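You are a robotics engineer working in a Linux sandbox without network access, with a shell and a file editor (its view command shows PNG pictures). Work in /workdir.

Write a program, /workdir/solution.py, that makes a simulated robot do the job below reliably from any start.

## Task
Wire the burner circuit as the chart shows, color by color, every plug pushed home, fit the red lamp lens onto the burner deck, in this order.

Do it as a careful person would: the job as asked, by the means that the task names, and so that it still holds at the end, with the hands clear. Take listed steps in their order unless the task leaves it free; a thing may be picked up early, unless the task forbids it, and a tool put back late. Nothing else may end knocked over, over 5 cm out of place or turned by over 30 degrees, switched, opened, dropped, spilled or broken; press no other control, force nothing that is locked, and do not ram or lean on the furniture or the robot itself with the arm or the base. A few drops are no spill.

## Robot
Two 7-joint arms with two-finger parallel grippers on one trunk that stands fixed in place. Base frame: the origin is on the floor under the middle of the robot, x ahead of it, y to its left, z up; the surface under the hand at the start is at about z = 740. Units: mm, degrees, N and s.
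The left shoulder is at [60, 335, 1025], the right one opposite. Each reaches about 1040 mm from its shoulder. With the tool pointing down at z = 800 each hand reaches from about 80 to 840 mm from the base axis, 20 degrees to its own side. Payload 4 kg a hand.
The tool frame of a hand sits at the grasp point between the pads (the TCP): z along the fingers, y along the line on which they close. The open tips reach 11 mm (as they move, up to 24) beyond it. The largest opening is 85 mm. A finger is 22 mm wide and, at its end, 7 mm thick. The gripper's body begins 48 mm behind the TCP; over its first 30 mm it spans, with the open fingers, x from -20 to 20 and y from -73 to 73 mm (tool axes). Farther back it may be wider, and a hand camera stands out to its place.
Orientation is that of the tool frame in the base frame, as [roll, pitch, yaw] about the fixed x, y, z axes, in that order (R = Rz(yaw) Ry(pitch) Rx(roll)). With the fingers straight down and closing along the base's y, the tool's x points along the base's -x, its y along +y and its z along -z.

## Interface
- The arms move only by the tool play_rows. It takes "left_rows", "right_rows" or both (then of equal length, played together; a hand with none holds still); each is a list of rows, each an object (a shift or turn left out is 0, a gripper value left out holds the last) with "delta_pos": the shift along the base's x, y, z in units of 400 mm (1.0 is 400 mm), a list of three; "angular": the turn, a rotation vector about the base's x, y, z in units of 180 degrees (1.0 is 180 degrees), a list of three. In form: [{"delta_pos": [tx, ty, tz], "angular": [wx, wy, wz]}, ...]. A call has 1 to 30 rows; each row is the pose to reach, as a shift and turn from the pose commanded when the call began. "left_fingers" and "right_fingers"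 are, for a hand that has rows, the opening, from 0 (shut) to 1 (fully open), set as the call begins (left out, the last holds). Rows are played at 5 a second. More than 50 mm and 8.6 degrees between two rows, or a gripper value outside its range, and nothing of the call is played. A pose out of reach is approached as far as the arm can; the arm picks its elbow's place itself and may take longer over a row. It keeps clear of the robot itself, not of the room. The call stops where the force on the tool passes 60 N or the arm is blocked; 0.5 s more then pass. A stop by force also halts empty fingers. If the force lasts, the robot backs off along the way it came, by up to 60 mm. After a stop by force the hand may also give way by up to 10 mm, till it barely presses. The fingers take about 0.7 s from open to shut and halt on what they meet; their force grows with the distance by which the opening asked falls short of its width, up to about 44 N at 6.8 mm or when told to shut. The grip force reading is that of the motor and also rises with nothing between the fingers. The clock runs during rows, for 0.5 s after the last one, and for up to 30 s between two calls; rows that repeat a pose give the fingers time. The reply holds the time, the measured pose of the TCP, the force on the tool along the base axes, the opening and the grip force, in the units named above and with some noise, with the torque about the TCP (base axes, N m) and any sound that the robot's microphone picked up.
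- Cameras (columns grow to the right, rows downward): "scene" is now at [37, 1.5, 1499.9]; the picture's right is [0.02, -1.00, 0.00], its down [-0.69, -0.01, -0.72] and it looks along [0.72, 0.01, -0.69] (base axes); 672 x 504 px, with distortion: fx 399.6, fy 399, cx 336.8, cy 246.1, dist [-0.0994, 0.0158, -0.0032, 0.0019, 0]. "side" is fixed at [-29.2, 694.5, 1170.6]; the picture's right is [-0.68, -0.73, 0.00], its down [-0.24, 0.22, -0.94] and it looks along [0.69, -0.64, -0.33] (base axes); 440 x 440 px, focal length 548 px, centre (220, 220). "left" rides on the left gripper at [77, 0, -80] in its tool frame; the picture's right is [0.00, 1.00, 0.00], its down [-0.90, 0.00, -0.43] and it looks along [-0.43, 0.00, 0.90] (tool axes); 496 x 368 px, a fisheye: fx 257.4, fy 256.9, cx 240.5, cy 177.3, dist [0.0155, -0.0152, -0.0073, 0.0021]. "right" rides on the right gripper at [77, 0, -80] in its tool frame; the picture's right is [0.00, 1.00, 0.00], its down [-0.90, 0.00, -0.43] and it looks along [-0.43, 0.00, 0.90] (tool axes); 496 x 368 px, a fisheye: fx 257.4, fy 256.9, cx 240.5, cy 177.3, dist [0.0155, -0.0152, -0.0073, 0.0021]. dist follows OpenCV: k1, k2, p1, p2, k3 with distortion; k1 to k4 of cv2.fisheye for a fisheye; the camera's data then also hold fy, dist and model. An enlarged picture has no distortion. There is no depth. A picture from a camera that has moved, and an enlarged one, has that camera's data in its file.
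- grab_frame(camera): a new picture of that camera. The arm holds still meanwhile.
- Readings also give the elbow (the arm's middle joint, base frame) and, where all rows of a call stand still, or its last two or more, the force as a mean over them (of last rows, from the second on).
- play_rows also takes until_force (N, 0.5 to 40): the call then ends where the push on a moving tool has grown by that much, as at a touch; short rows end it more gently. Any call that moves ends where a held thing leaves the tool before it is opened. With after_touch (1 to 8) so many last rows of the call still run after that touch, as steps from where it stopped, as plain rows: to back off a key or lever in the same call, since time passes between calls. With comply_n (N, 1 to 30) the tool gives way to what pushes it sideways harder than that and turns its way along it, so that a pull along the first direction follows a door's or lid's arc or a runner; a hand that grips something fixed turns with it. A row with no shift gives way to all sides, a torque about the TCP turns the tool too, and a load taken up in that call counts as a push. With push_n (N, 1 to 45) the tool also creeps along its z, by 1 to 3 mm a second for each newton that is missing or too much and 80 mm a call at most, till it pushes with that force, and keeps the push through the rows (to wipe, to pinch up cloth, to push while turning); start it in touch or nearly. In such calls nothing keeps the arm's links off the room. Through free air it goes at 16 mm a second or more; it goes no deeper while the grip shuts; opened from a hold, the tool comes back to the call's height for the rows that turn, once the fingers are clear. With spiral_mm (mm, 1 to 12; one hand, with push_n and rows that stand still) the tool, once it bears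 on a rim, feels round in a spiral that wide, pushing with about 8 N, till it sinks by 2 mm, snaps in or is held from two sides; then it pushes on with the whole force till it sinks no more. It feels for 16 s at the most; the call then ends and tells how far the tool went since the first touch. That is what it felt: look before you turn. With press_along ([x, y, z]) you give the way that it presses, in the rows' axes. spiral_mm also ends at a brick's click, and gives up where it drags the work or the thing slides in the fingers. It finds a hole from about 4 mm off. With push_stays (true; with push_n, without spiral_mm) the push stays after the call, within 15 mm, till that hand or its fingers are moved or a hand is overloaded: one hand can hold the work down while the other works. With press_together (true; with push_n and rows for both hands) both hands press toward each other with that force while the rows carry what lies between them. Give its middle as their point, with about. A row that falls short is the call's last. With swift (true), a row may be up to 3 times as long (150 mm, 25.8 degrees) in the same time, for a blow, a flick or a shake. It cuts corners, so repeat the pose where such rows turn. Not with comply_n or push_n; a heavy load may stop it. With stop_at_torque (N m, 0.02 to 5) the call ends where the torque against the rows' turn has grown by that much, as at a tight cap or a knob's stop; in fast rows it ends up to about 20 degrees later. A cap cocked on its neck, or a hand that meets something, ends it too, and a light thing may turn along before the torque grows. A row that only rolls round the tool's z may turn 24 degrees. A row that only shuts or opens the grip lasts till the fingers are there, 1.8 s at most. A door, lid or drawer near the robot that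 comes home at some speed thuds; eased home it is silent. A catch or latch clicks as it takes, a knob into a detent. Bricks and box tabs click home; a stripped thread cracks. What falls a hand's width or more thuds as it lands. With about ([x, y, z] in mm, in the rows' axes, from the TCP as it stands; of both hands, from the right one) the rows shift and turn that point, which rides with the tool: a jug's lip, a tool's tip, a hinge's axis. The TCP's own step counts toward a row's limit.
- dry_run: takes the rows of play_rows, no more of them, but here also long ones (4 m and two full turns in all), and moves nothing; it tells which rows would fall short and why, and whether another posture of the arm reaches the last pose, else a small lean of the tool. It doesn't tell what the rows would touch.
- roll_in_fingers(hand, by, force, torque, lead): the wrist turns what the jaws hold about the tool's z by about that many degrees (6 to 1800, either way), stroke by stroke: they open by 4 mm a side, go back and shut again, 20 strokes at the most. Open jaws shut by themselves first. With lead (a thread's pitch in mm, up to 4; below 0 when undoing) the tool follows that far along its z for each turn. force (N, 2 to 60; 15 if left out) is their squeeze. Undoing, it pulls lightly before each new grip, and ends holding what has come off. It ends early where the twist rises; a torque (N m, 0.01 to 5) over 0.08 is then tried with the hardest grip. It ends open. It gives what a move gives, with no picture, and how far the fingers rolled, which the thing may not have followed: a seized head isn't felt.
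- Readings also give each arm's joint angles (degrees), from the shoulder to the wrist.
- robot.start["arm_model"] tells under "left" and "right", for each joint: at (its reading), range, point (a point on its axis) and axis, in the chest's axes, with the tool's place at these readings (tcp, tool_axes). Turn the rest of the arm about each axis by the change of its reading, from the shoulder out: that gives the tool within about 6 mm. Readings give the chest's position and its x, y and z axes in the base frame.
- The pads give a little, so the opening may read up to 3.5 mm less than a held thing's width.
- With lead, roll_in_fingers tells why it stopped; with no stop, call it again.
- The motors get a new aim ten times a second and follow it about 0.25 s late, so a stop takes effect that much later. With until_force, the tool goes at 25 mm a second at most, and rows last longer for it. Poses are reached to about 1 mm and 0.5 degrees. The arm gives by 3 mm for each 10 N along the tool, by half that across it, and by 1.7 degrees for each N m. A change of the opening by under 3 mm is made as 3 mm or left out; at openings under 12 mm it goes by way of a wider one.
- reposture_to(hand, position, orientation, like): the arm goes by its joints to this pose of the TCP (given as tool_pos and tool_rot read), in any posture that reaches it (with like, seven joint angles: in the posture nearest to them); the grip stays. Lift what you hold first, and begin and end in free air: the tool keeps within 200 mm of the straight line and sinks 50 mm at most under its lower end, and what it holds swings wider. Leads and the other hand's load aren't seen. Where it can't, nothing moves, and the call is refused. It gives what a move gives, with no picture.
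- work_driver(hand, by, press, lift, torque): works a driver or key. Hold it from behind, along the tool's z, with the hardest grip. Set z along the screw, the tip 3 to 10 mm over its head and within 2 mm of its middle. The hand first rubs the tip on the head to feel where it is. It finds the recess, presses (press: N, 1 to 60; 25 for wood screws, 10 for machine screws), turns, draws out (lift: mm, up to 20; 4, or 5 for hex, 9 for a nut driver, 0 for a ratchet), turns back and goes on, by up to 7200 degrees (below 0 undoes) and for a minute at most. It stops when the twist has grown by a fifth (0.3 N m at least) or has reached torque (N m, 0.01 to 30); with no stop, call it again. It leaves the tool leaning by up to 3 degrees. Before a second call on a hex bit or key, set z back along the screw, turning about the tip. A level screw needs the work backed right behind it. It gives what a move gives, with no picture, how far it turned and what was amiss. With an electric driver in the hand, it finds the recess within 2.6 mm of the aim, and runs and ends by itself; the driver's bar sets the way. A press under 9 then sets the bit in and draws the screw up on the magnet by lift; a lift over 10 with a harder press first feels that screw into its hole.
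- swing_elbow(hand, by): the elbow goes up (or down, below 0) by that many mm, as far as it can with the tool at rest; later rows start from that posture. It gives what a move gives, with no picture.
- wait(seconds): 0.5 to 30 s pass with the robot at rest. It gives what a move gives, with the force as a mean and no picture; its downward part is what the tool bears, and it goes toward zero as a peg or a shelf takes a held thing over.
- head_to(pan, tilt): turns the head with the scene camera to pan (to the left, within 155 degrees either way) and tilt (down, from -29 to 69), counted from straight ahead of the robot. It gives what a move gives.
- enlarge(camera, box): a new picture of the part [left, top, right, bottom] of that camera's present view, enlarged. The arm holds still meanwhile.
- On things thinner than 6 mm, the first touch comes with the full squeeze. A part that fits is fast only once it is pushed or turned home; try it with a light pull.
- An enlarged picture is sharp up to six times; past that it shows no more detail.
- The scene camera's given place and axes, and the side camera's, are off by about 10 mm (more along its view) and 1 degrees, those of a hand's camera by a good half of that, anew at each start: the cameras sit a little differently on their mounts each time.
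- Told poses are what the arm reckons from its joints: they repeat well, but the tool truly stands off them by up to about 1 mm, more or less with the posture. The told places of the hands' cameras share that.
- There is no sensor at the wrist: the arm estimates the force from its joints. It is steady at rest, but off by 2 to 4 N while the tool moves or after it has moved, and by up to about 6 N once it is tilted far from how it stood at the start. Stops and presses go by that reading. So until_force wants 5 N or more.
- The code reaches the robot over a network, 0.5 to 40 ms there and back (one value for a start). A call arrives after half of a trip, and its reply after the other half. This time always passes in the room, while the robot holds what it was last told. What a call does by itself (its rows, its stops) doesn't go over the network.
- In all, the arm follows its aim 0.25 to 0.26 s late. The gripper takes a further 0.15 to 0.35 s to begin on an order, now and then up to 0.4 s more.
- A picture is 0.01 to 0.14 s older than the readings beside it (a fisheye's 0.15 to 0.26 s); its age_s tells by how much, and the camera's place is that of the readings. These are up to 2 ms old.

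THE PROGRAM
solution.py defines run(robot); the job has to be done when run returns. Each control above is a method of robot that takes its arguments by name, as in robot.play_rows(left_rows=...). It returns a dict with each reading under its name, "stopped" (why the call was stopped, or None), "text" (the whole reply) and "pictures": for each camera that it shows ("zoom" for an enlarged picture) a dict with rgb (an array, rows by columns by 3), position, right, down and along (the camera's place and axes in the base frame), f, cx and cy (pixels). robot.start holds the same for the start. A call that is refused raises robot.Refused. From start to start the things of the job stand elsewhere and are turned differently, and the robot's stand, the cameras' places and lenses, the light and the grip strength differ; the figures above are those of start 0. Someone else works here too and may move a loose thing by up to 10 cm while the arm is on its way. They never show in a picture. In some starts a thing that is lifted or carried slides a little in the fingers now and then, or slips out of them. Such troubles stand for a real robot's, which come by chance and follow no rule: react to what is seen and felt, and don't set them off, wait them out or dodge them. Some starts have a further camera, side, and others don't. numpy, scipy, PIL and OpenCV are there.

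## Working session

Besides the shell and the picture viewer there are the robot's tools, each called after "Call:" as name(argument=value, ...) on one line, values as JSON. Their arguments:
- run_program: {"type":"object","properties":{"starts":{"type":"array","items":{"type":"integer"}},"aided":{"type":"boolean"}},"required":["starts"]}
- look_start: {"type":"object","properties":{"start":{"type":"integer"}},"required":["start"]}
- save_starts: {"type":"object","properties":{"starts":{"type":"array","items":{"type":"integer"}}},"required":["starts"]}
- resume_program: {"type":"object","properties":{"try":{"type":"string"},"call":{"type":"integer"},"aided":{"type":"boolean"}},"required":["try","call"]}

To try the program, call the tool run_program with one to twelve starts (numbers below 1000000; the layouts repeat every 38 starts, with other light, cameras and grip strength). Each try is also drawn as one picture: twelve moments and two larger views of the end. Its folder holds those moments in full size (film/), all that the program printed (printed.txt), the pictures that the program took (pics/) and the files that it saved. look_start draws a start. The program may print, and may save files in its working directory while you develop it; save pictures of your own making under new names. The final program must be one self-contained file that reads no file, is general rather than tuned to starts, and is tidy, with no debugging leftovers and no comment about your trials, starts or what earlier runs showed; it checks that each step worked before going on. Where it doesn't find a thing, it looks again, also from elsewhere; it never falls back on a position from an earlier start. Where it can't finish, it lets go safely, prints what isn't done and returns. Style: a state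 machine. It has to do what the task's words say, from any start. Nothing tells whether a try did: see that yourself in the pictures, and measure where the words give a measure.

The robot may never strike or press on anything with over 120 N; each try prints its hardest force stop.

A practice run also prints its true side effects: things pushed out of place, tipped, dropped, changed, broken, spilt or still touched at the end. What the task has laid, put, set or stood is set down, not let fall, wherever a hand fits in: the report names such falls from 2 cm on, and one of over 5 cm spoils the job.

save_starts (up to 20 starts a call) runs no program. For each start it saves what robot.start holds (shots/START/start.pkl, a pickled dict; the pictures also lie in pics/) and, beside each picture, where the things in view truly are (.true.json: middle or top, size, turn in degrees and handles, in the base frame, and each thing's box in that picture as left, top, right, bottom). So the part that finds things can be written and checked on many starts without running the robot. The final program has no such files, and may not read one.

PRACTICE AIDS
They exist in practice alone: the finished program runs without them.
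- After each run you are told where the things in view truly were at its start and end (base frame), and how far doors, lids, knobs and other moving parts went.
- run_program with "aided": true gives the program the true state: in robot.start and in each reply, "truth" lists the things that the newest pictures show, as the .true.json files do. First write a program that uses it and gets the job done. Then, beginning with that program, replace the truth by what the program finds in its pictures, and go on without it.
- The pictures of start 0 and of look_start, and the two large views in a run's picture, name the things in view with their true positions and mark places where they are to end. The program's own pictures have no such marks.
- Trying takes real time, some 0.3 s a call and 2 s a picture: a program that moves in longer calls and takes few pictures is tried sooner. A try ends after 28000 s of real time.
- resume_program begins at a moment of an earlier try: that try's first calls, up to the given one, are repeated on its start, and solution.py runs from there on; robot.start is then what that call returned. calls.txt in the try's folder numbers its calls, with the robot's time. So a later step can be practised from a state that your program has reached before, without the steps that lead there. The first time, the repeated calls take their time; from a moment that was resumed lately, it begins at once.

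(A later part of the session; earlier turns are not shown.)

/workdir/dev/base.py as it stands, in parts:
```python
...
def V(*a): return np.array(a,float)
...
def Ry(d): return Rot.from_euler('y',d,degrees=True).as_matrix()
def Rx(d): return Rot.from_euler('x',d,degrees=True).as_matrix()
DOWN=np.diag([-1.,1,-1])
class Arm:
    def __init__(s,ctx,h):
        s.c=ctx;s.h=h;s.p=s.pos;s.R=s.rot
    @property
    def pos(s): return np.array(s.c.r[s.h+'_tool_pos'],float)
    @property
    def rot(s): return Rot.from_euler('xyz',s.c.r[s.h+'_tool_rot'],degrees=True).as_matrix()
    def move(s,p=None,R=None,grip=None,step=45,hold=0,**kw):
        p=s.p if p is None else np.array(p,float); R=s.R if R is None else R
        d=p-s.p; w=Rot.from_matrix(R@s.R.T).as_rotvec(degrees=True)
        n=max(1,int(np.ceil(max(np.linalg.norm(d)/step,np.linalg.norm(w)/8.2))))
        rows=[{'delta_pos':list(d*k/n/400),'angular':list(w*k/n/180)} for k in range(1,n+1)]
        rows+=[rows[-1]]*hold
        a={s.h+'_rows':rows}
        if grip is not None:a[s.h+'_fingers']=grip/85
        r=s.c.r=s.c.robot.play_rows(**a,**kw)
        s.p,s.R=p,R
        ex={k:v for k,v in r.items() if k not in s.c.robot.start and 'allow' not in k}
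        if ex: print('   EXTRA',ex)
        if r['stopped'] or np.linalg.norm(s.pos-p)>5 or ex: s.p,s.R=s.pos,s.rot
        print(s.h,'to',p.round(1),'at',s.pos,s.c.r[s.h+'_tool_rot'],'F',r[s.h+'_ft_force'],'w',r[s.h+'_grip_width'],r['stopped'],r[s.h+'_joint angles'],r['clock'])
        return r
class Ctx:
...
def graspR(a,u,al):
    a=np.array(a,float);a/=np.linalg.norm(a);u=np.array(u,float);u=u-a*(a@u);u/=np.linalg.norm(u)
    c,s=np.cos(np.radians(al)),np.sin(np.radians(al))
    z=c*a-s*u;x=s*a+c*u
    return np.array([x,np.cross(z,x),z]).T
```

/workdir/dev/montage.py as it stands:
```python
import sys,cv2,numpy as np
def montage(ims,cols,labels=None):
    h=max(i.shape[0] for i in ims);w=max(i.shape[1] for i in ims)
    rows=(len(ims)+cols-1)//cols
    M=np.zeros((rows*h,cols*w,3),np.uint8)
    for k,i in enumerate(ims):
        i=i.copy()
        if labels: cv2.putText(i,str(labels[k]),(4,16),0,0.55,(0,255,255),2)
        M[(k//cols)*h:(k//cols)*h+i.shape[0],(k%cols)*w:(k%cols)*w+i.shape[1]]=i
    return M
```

View /workdir/view/a.png

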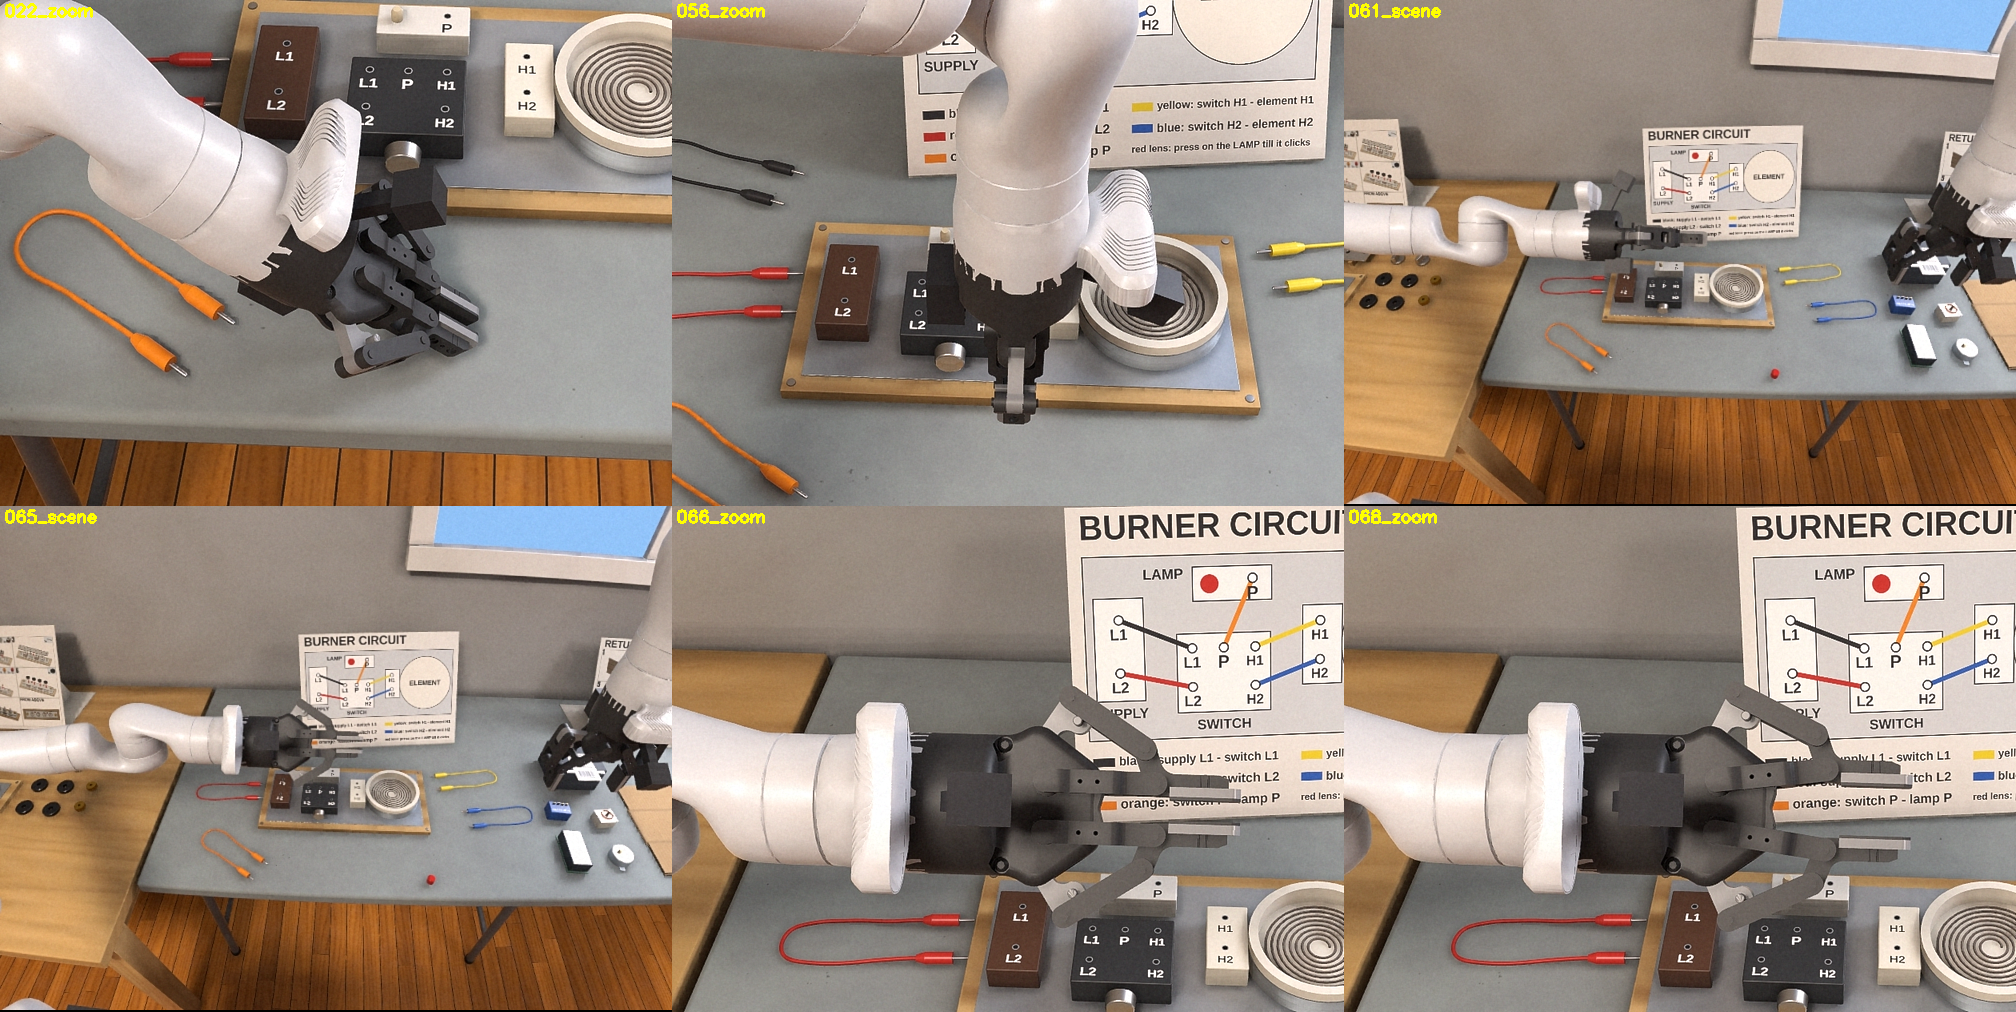

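```bash
cd /workdir; python3 - <<'E'
s=open('dev/base.py').read()
s=s.replace("and 'allow' not in k}","and 'allow' not in k and 'mean force' not in k}")
s=s.replace("class Arm:","""np.set_printoptions(suppress=True,precision=1)
def log(*a):
    with open('log.txt','a') as f: print(*a,file=f)
class Arm:""").replace("print('   EXTRA'","log('   EXTRA'").replace("print(s.h,'to'","log(s.h,'to'").replace("r['stopped'],r[s.h","(r['stopped'] or '')[:20],r[s.h")
s+='''
def truth(r,col):
    for t in r.get('truth',[]):
        if t['name'].startswith(col): log('      T',t['name'],t['centre'],t.get('tilt'),t.get('corners',''))
'''
open('dev/base.py','w').write(s)
E
cat dev/base.py > solution.py; cat >> solution.py <<'E'
def run(robot):
    c=Ctx(robot);A=c.L
    def look(box=[160,190,400,370]):
        r=robot.enlarge(camera='scene',box=box)
        r=robot.enlarge(camera='side',box=[20,130,300,410]);truth(r,'red')
    c.R.move([400,-330,1100])
    al=40
    a=V(.04,-1,0);a/=np.linalg.norm(a);S=V(639.5,203.5,745.5)
    R=graspR(a,[0,0,1],al)
    C1=V(-11,0,24.2)
    p=S-a*16.5+V(0,0,-4.7)-R@C1
    A.move(p+V(0,0,80),R,grip=28,hold=2)
    A.move(p+V(0,0,15),R,hold=2)
    robot.enlarge(camera='left',box=[150,120,330,300])
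    A.move(p,step=5,hold=2)
    robot.enlarge(camera='left',box=[150,120,330,300])
    A.move(grip=0,hold=5)
    robot.enlarge(camera='left',box=[150,120,330,300])
    St=A.R.T@(S-A.p);at=A.R.T@a
    A.move(p+V(0,0,60),step=20,hold=2);look()
    A.move(p+V(0,0,150),step=20,hold=2);look()
    R2=graspR([0,0,-1],[-1,0,0],al)
    A.move(V(620,150,1050),R2,step=20,hold=10);look([160,130,400,310])
    robot.enlarge(camera='left',box=[150,120,330,300])
    H=V(648-34.35,-5+84.94,783)
    q=H-R2@St
    A.move(q+V(0,50,120),step=20,hold=2);look()
    A.move(q+V(0,0,60),step=20,hold=2);look()
    A.move(q+V(0,0,17),step=10,hold=3);look()
    robot.enlarge(camera='left',box=[150,120,330,300])
    for dz in (13,11,9,7,5,3,1,0,-1,-2,-3):
        r=A.move(q+V(0,0,dz),step=1,hold=2)
        if r['left_ft_force'][2]>35:break
    robot.enlarge(camera='left',box=[150,120,330,300]);look()
    A.move(q,hold=1)
    A.move(grip=26,hold=4)
    A.move(A.p-R2[:,2]*60,step=10,hold=1);look()
    A.move(V(400,330,1050),DOWN,hold=1);look()
E
cat > dev/last.py <<'E'
import sys,glob,os; sys.path.insert(0,'dev')
from montage import *
d=sorted(glob.glob('runs/*'))[-1] if len(sys.argv)<2 or sys.argv[1]=='-' else glob.glob('runs/'+sys.argv[1]+'*')[0]
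fs=[f for f in sorted(glob.glob(d+'/pics/*.png')) if not os.path.basename(f).startswith('000')]
a,b=(int(sys.argv[2]),int(sys.argv[3])) if len(sys.argv)>3 else (0,len(fs))
fs=fs[a:b]
S=int(sys.argv[4]) if len(sys.argv)>4 else 400
ims=[]
for f in fs:
    i=cv2.imread(f);k=S/max(i.shape);ims.append(cv2.resize(i,None,fx=k,fy=k,interpolation=cv2.INTER_AREA))
cv2.imwrite('view/a.png',montage(ims,min(len(ims),2000//S),[os.path.basename(f)[:-4] for f in fs]));print(d,len(fs))
E
```

```text
(no output)
```

Call:
run_program(starts=[0], aided=true)

```text
start 0: the program ran to its end; ended at 49 s after 50 calls; force stops 0; side effects: none; picture: runs/006_start0/film.png
truly, at the start (base frame, mm): black wire middle [826.0, 325.0, 743.0]; black bullet plug middle [778.0, 247.0, 745.0], turned 157.0 degrees; black bullet plug middle [820.0, 234.0, 745.0], turned -13.0 degrees; red wire middle [657.0, 303.0, 743.0]; red bullet plug middle [639.0, 214.0, 745.0], turned 179.0 degrees; red bullet plug middle [683.0, 216.0, 745.0], turned 12.0 degrees; orange wire middle [504.0, 259.0, 743.0]; orange bullet plug middle [437.0, 197.0, 745.0], turned -26.0 degrees; orange bullet plug middle [474.0, 173.0, 745.0], turned -30.0 degrees; yellow wire middle [729.0, -335.0, 743.0]; yellow bullet plug middle [690.0, -252.0, 745.0], turned 15.0 degrees; yellow bullet plug middle [733.0, -243.0, 745.0], turned 15.0 degrees; blue wire middle [611.0, -397.0, 743.0]; blue bullet plug middle [578.0, -312.0, 745.0], turned 171.0 degrees; blue bullet plug middle [621.0, -307.0, 745.0], turned 19.0 degrees; burner deck middle [648.0, -5.0, 764.0], turned -90.0 degrees
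truly, at the end (base frame, mm): black wire middle [826.0, 325.0, 743.0]; black bullet plug middle [778.0, 247.0, 745.0], turned 157.0 degrees; black bullet plug middle [820.0, 234.0, 745.0], turned -13.0 degrees; red wire middle [668.0, 66.0, 810.0]; red bullet plug middle [614.0, 81.0, 791.0], turned 1.0 degrees; red bullet plug middle [671.0, 146.0, 783.0], turned -13.0 degrees; orange wire middle [504.0, 259.0, 743.0]; orange bullet plug middle [437.0, 197.0, 745.0], turned -26.0 degrees; orange bullet plug middle [474.0, 173.0, 745.0], turned -30.0 degrees; yellow wire middle [729.0, -335.0, 743.0]; yellow bullet plug middle [690.0, -252.0, 745.0], turned 15.0 degrees; yellow bullet plug middle [733.0, -243.0, 745.0], turned 15.0 degrees; blue wire middle [611.0, -397.0, 743.0]; blue bullet plug middle [578.0, -312.0, 745.0], turned 171.0 degrees; blue bullet plug middle [621.0, -307.0, 745.0], turned 19.0 degrees; burner deck middle [648.0, -5.0, 764.0], turned -90.0 degrees
```

```bash
cd /workdir; d=$(ls -d runs/*|tail -1); cat $d/log.txt | cut -c1-200; python3 dev/last.py
```

```text
right to [ 400. -330. 1100.] at [ 399.3 -329.1 1100. ] [179.9, 0.2, 180.0] F [0.5, 1.0, -2.5] w 85.1  [-50.4, 8.3, -57.6, 91.6, 7.0, 83.7, 172.4] 1.5
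left to [638.4 231.4 844.8] at [638.2 231.4 844.8] [-179.8, -49.9, -87.7] F [0.5, 0.4, -0.4] w 28.1  [-24.4, 59.0, -20.9, 75.1, -35.8, 62.4, 120.5] 5.0
left to [638.4 231.4 779.8] at [638.1 231.4 779.2] [-179.8, -49.9, -87.7] F [0.5, -1.0, 0.2] w 28.1  [-24.5, 65.7, -21.3, 74.7, -35.4, 57.9, 124.8] 6.3
left to [638.4 231.4 764.8] at [638.  230.9 764.9] [-179.8, -49.9, -87.7] F [0.9, -2.2, 1.2] w 28.1  [-24.5, 67.3, -21.3, 74.4, -35.3, 57.0, 125.7] 7.9
left to [638.4 231.4 764.8] at [638.  230.9 765. ] [-179.8, -49.9, -87.7] F [0.9, -2.1, 1.8] w 10.8  [-24.5, 67.3, -21.3, 74.4, -35.3, 57.0, 125.7] 10.2
left to [638.4 231.4 824.8] at [637.8 231.5 825.2] [-179.8, -49.9, -87.7] F [0.5, -2.5, 1.4] w 10.8  [-24.9, 61.1, -21.9, 75.2, -34.8, 60.6, 121.4] 11.7
      T red wire [651.0, 300.0, 764.0] None [[626.0, 345.0, 763.0], [638.0, 235.0, 806.0], [683.0, 236.0, 745.0], [655.0, 350.0, 747.0]]
      T red bullet plug [639.0, 214.0, 806.0] 90 
      T red bullet plug [685.0, 216.0, 745.0] 90 
left to [638.4 231.4 914.8] at [637.9 231.8 915.3] [-179.8, -49.9, -87.7] F [0.2, -3.2, 0.6] w 10.8  [-24.6, 52.8, -21.5, 73.3, -35.2, 68.0, 114.8] 13.6
      T red wire [650.0, 293.0, 825.0] None [[630.0, 335.0, 833.0], [638.0, 235.0, 896.0], [683.0, 232.0, 759.0], [650.0, 338.0, 809.0]]
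      T red bullet plug [639.0, 214.0, 896.0] 90 
      T red bullet plug [686.0, 213.0, 750.0] 66 
left to [ 620.  150. 1050.] at [ 619.7  150.3 1050.5] [-179.7, 39.8, -179.9] F [-1.8, 0.3, -1.5] w 10.8  [18.7, 17.2, -9.7, 99.3, 38.3, 32.6, 125.9] 19.2
      T red wire [679.0, 172.0, 974.0] None [[639.0, 150.0, 1053.0], [639.0, 150.0, 1053.0], [693.0, 157.0, 848.0], [689.0, 195.0, 968.0]]
      T red bullet plug [639.0, 150.0, 1032.0] 1 
      T red bullet plug [693.0, 155.0, 827.0] 5 
left to [594.4 129.9 931. ] at [594.  129.5 930.9] [-179.7, 39.9, -179.9] F [0.8, 1.2, -1.0] w 10.8  [40.7, 25.8, 13.8, 113.2, 64.4, 14.0, 90.2] 21.5
      T red wire [676.0, 180.0, 911.0] None [[614.0, 130.0, 934.0], [614.0, 130.0, 934.0], [707.0, 204.0, 896.0], [697.0, 218.0, 927.0]]
      T red bullet plug [613.0, 129.0, 913.0] 1 
      T red bullet plug [696.0, 152.0, 798.0] 27 
left to [594.4  79.9 871. ] at [593.7  80.  870.8] [-179.7, 39.9, -179.9] F [-1.6, 0.1, -0.1] w 10.8  [55.5, 37.0, 27.5, 111.6, 76.5, 7.0, 67.9] 23.2
      T red wire [689.0, 115.0, 894.0] None [[613.0, 80.0, 878.0], [613.0, 80.0, 874.0], [732.0, 120.0, 888.0], [724.0, 128.0, 927.0]]
      T red bullet plug [613.0, 80.0, 853.0] 1 
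      T red bullet plug [701.0, 133.0, 797.0] 32 
left to [594.4  79.9 828. ] at [594.2  79.5 827.9] [-179.7, 39.9, -179.9] F [-0.1, 0.1, -2.2] w 10.8  [70.7, 51.5, 53.0, 113.3, 69.8, -13.8, 63.8] 25.4
      T red wire [676.0, 62.0, 833.0] None [[614.0, 80.0, 835.0], [701.0, 24.0, 836.0], [708.0, 26.0, 849.0], [681.0, 111.0, 785.0]]
      T red bullet plug [613.0, 79.0, 810.0] 1 
      T red bullet plug [684.0, 132.0, 783.0] 86 
left to [594.4  79.9 824. ] at [594.1  79.9 824.5] [-179.7, 39.9, -179.9] F [-0.1, -0.7, -1.8] w 10.8  [71.0, 52.3, 53.6, 113.4, 68.7, -14.6, 64.5] 27.1
left to [594.4  79.9 822. ] at [594.5  79.5 822.1] [-179.7, 39.9, -179.9] F [-0.7, -0.6, -0.6] w 10.8  [71.1, 52.9, 53.9, 113.4, 67.9, -15.0, 64.8] 28.4
left to [594.4  79.9 820. ] at [594.7  80.3 821.4] [-179.8, 40.1, -179.8] F [-1.2, 0.5, 2.1] w 10.8  [71.3, 53.2, 54.3, 113.5, 67.3, -15.3, 65.1] 29.7
left to [594.4  79.9 818. ] at [594.8  80.9 819.3] [-179.8, 40.2, -179.8] F [-0.8, 0.7, 2.2] w 10.8  [71.6, 53.9, 54.9, 113.7, 66.3, -15.9, 65.7] 31.0
left to [594.4  79.9 816. ] at [595.1  81.1 818.5] [-179.8, 40.2, -179.8] F [-1.7, 0.8, 3.6] w 10.8  [71.8, 54.2, 55.1, 113.7, 65.9, -16.1, 65.8] 32.3
left to [594.4  79.9 814. ] at [595.   81.  815.4] [-179.8, 40.2, -179.7] F [0.0, 1.9, 2.5] w 10.8  [71.9, 54.8, 55.3, 113.7, 65.1, -16.7, 66.2] 33.6
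left to [594.4  79.9 812. ] at [594.9  81.  814.9] [-179.8, 40.3, -179.7] F [-0.1, 1.6, 4.1] w 10.8  [72.0, 55.0, 55.5, 113.8, 64.8, -16.8, 66.3] 35.0
left to [594.4  79.9 811. ] at [594.7  81.  814.4] [-179.8, 40.3, -179.7] F [-0.7, 2.1, 6.4] w 10.8  [72.1, 55.2, 55.7, 113.8, 64.4, -17.0, 66.5] 36.1
left to [594.4  79.9 810. ] at [594.7  81.  814.3] [-179.8, 40.4, -179.7] F [-0.8, 2.1, 7.1] w 10.8  [72.2, 55.3, 55.8, 113.9, 64.3, -17.1, 66.6] 37.2
left to [594.4  79.9 809. ] at [594.6  81.  813.9] [-179.8, 40.4, -179.7] F [-0.5, 2.2, 8.1] w 10.8  [72.2, 55.5, 55.9, 113.9, 64.0, -17.2, 66.7] 38.3
   EXTRA {'heard': 'snap'}
left to [594.4  79.9 808. ] at [594.8  80.7 808.9] [-179.9, 40.5, -179.7] F [-1.6, 2.6, 11.1] w 10.8  [72.5, 56.6, 56.2, 113.9, 62.7, -17.8, 67.1] 40.6
      T red wire [668.0, 66.0, 810.0] None [[614.0, 81.0, 817.0], [692.0, 24.0, 807.0], [707.0, 40.0, 823.0], [666.0, 126.0, 783.0]]
      T red bullet plug [614.0, 81.0, 791.0] 0 
      T red bullet plug [671.0, 146.0, 783.0] 90 
left to [594.4  79.9 811. ] at [594.9  80.6 808.9] [-180.0, 40.4, -179.7] F [-0.8, 2.8, 7.7] w 10.8  [72.3, 56.3, 55.8, 113.7, 63.3, -17.2, 66.7] 41.5
left to [594.4  79.9 811. ] at [594.8  80.6 809. ] [179.9, 40.5, -179.7] F [0.1, -1.2, -0.2] w 26.5  [72.5, 56.3, 55.9, 113.7, 63.1, -17.1, 66.8] 43.9
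left to [555.8  79.9 856.9] at [555.   77.9 851.2] [179.9, 40.0, 179.8] F [-1.3, -0.6, -1.9] w 26.5  [75.5, 45.4, 52.6, 118.3, 70.1, -8.9, 64.6] 45.8
      T red wire [668.0, 66.0, 810.0] None [[614.0, 81.0, 817.0], [692.0, 24.0, 807.0], [707.0, 40.0, 822.0], [666.0, 126.0, 783.0]]
      T red bullet plug [614.0, 81.0, 791.0] 1 
      T red bullet plug [671.0, 146.0, 783.0] 90 
left to [ 400.  330. 1050.] at [ 399.5  329.7 1050. ] [-179.9, 0.1, 179.9] F [1.4, -2.2, 0.0] w 26.5  [-44.8, 9.3, -51.3, 99.4, 7.4, 74.7, 172.0] 49.4
      T red wire [668.0, 66.0, 810.0] None [[614.0, 81.0, 817.0], [692.0, 24.0, 807.0], [707.0, 40.0, 822.0], [666.0, 126.0, 783.0]]
      T red bullet plug [614.0, 81.0, 791.0] 1 
      T red bullet plug [671.0, 146.0, 783.0] 90 
runs/006_start0 24
```

View /workdir/view/a.png

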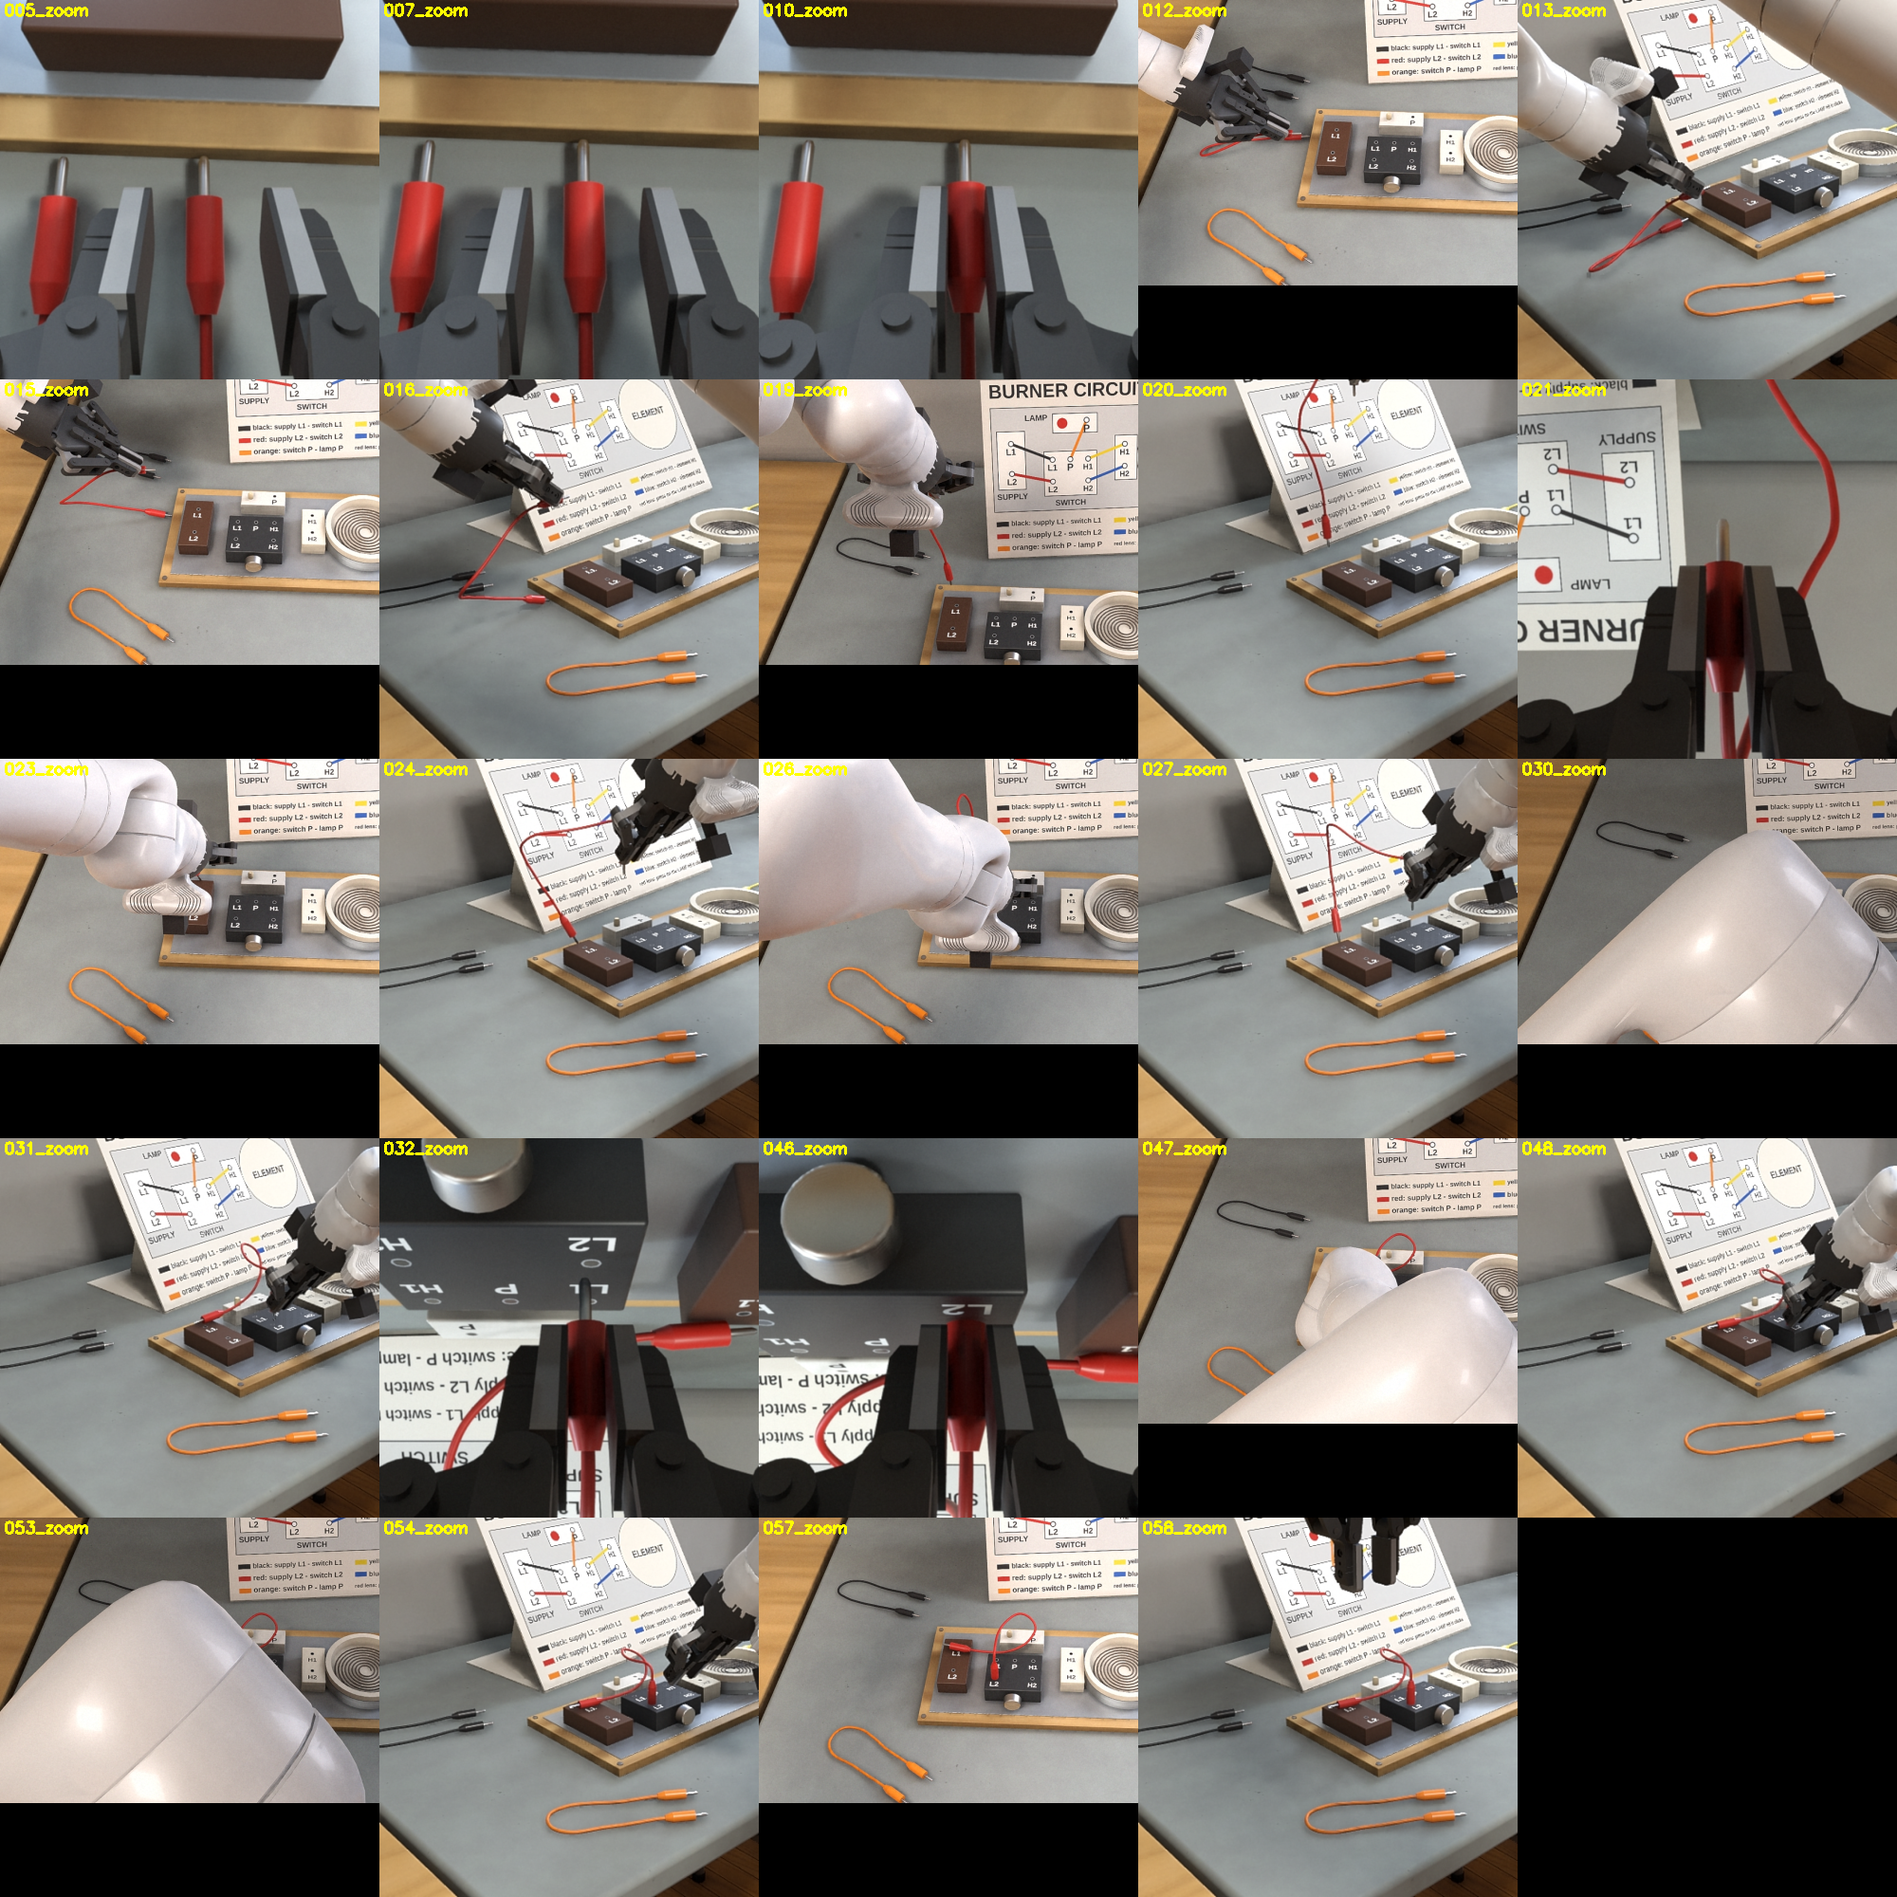

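```bash
cd /workdir; sed -n 18,30p runs/006_start0/calls.txt; cat dev/base.py > solution.py; cat >> solution.py <<'E'
def run(robot):
    c=Ctx(robot);A=c.L
    al=40
    R2=graspR([0,0,-1],[-1,0,0],al)
    H=V(648-34.35,-5+84.94,783)
    St=R2.T@(H-V(594.4,79.9,811))
    H=V(613.9,80.9,781)
    def test(dx,dy,tx=0,ty=0,spiral=False):
        log('TEST',dx,dy,tx,ty,spiral)
        R=Rx(tx)@Ry(ty)@R2;ax=Rx(tx)@Ry(ty)@V(0,0,-1)
        q=H+V(dx,dy,0)-R@St-ax*13
        A.move(q-ax*5,R,step=10,hold=3)
        if spiral:
            r=A.move(hold=3,push_n=6,spiral_mm=6,press_along=[0,0,-1]);log(r['text'].split('clock')[0], r['text'].split('head pan')[1])
            A.p=A.pos
        else:
            r=A.move(q+ax*9,step=1,until_force=7)
        log('   ==> depth',round((A.pos-q)@ax,1),(A.pos-q).round(1))
        A.move(A.p-ax*15,step=5,hold=1)
        r=robot.enlarge(camera='side',box=[120,230,220,330]);truth(r,'red bul')
    for d in (0,1.5,2.2,3): test(0,d)
    for d in (-2.2,2.2): test(d,0)
    test(0,0,5,0);test(0,0,0,5);test(0,0,0,-10);test(0,0,10,0)
    test(3,2,spiral=True)
E
```

```text
18 19.2 s enlarge
19 21.5 s play_rows
20 21.5 s enlarge
21 21.5 s enlarge
22 23.2 s play_rows
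23 23.2 s enlarge
24 23.2 s enlarge
25 25.4 s play_rows
26 25.4 s enlarge
27 25.4 s enlarge
28 25.4 s enlarge
29 27.1 s play_rows
30 28.4 s play_rows
```

Call:
resume_program(try="006_start0", call=24, aided=true)

```text
start 0: the program ran to its end; ended at 92 s after 44 calls; force stops 0; side effects: zone red lead a is still touched; picture: runs/007_start0/film.png
truly, at the start (base frame, mm): black wire middle [826.0, 325.0, 743.0]; black bullet plug middle [778.0, 247.0, 745.0], turned 157.0 degrees; black bullet plug middle [820.0, 234.0, 745.0], turned -13.0 degrees; red wire middle [657.0, 303.0, 743.0]; red bullet plug middle [639.0, 214.0, 745.0], turned 179.0 degrees; red bullet plug middle [683.0, 216.0, 745.0], turned 12.0 degrees; orange wire middle [504.0, 259.0, 743.0]; orange bullet plug middle [437.0, 197.0, 745.0], turned -26.0 degrees; orange bullet plug middle [474.0, 173.0, 745.0], turned -30.0 degrees; yellow wire middle [729.0, -335.0, 743.0]; yellow bullet plug middle [690.0, -252.0, 745.0], turned 15.0 degrees; yellow bullet plug middle [733.0, -243.0, 745.0], turned 15.0 degrees; blue wire middle [611.0, -397.0, 743.0]; blue bullet plug middle [578.0, -312.0, 745.0], turned 171.0 degrees; blue bullet plug middle [621.0, -307.0, 745.0], turned 19.0 degrees; burner deck middle [648.0, -5.0, 764.0], turned -90.0 degrees
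truly, at the end (base frame, mm): black wire middle [826.0, 325.0, 743.0]; black bullet plug middle [778.0, 247.0, 745.0], turned 157.0 degrees; black bullet plug middle [820.0, 234.0, 745.0], turned -13.0 degrees; red wire middle [671.0, 73.0, 823.0]; red bullet plug middle [615.0, 81.0, 813.0], turned 2.0 degrees; red bullet plug middle [667.0, 153.0, 784.0], turned -8.0 degrees; orange wire middle [504.0, 259.0, 743.0]; orange bullet plug middle [437.0, 197.0, 745.0], turned -26.0 degrees; orange bullet plug middle [474.0, 173.0, 745.0], turned -30.0 degrees; yellow wire middle [729.0, -335.0, 743.0]; yellow bullet plug middle [690.0, -252.0, 745.0], turned 15.0 degrees; yellow bullet plug middle [733.0, -243.0, 745.0], turned 15.0 degrees; blue wire middle [611.0, -397.0, 743.0]; blue bullet plug middle [578.0, -312.0, 745.0], turned 171.0 degrees; blue bullet plug middle [621.0, -307.0, 745.0], turned 19.0 degrees; burner deck middle [648.0, -5.0, 764.0], turned -90.0 degrees
```

```bash
cd /workdir; d=$(ls -d runs/*|tail -1); grep -v "^left to\|stopped in row" $d/log.txt | cut -c1-300; tail -8 $d/log.txt | cut -c1-200
```

```text
TEST 0 0 0 0 False
   ==> depth 6.5 [ 0.5  0.1 -6.5]
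      T red bullet plug [615.0, 81.0, 815.0] 0 
      T red bullet plug [676.0, 145.0, 784.0] 84 
TEST 0 1.5 0 0 False
   ==> depth 4.2 [ 0.2 -1.  -4.2]
      T red bullet plug [614.0, 82.0, 815.0] 1 
      T red bullet plug [675.0, 146.0, 784.0] 84 
TEST 0 2.2 0 0 False
   ==> depth 0.6 [ 0.4 -0.4 -0.6]
      T red bullet plug [614.0, 83.0, 818.0] 1 
      T red bullet plug [674.0, 148.0, 784.0] 83 
TEST 0 3 0 0 False
   ==> depth -0.1 [-1.2  0.7  0.1]
      T red bullet plug [613.0, 85.0, 820.0] 2 
      T red bullet plug [672.0, 149.0, 784.0] 83 
TEST -2.2 0 0 0 False
   ==> depth -0.2 [ 0.4 -0.1  0.2]
      T red bullet plug [612.0, 81.0, 819.0] 2 
      T red bullet plug [672.0, 149.0, 784.0] 83 
TEST 2.2 0 0 0 False
   ==> depth 3.6 [-0.8  0.4 -3.6]
      T red bullet plug [616.0, 81.0, 816.0] 3 
      T red bullet plug [672.0, 149.0, 784.0] 85 
TEST 0 0 5 0 False
   ==> depth 4.7 [ 1.2  0.5 -4.6]
      T red bullet plug [614.0, 78.0, 815.0] 5 
      T red bullet plug [672.0, 149.0, 783.0] 88 
TEST 0 0 0 5 False
   ==> depth 3.7 [ 0.3  0.  -3.7]
      T red bullet plug [617.0, 81.0, 816.0] 6 
      T red bullet plug [671.0, 150.0, 783.0] 87 
TEST 0 0 0 -10 False
   ==> depth 3.9 [ 1.   0.3 -3.8]
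      T red bullet plug [607.0, 81.0, 815.0] 9 
      T red bullet plug [667.0, 152.0, 784.0] 82 
TEST 0 0 10 0 False
   ==> depth 3.3 [-0.   0.5 -3.3]
      T red bullet plug [613.0, 75.0, 815.0] 10 
      T red bullet plug [667.0, 152.0, 783.0] 89 
TEST 3 2 0 0 True
 , tilt: [0.9, 44.0]
   ==> depth 7.9 [-2.8 -1.6 -7.9]
      T red bullet plug [615.0, 81.0, 813.0] 0 
      T red bullet plug [667.0, 153.0, 784.0] 87 
   EXTRA {'the left tool went since the first touch': [-2.1, -2.0, -7.8], 'stopped in row 4 (left hand)': 'it sank and bears again, or is held from two sides; the commanded pose is now the measured on
left to [597.6  82.9 827. ] at [594.9  81.3 814.1] [-179.6, 40.1, 179.8] F [-0.3, -1.8, -1.1] w 10.8 stopped in row 4 (le [72.4, 55.8, 56.9, 114.0, 65.1, -18.8, 66.0] 90.6
 , tilt: [0.9, 44.0]
stopped in row 4 (left hand): it sank and bears again, or is held from two sides; the commanded pose is now the measured one
   ==> depth 7.9 [-2.8 -1.6 -7.9]
left to [594.9  81.3 829.1] at [595.2  81.7 829.8] [-179.5, 40.1, 179.9] F [0.0, 0.7, -0.4] w 10.8  [71.4, 52.2, 55.1, 113.7, 69.5, -15.9, 64.1] 91.9
      T red bullet plug [615.0, 81.0, 813.0] 0 
      T red bullet plug [667.0, 153.0, 784.0] 87 
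```

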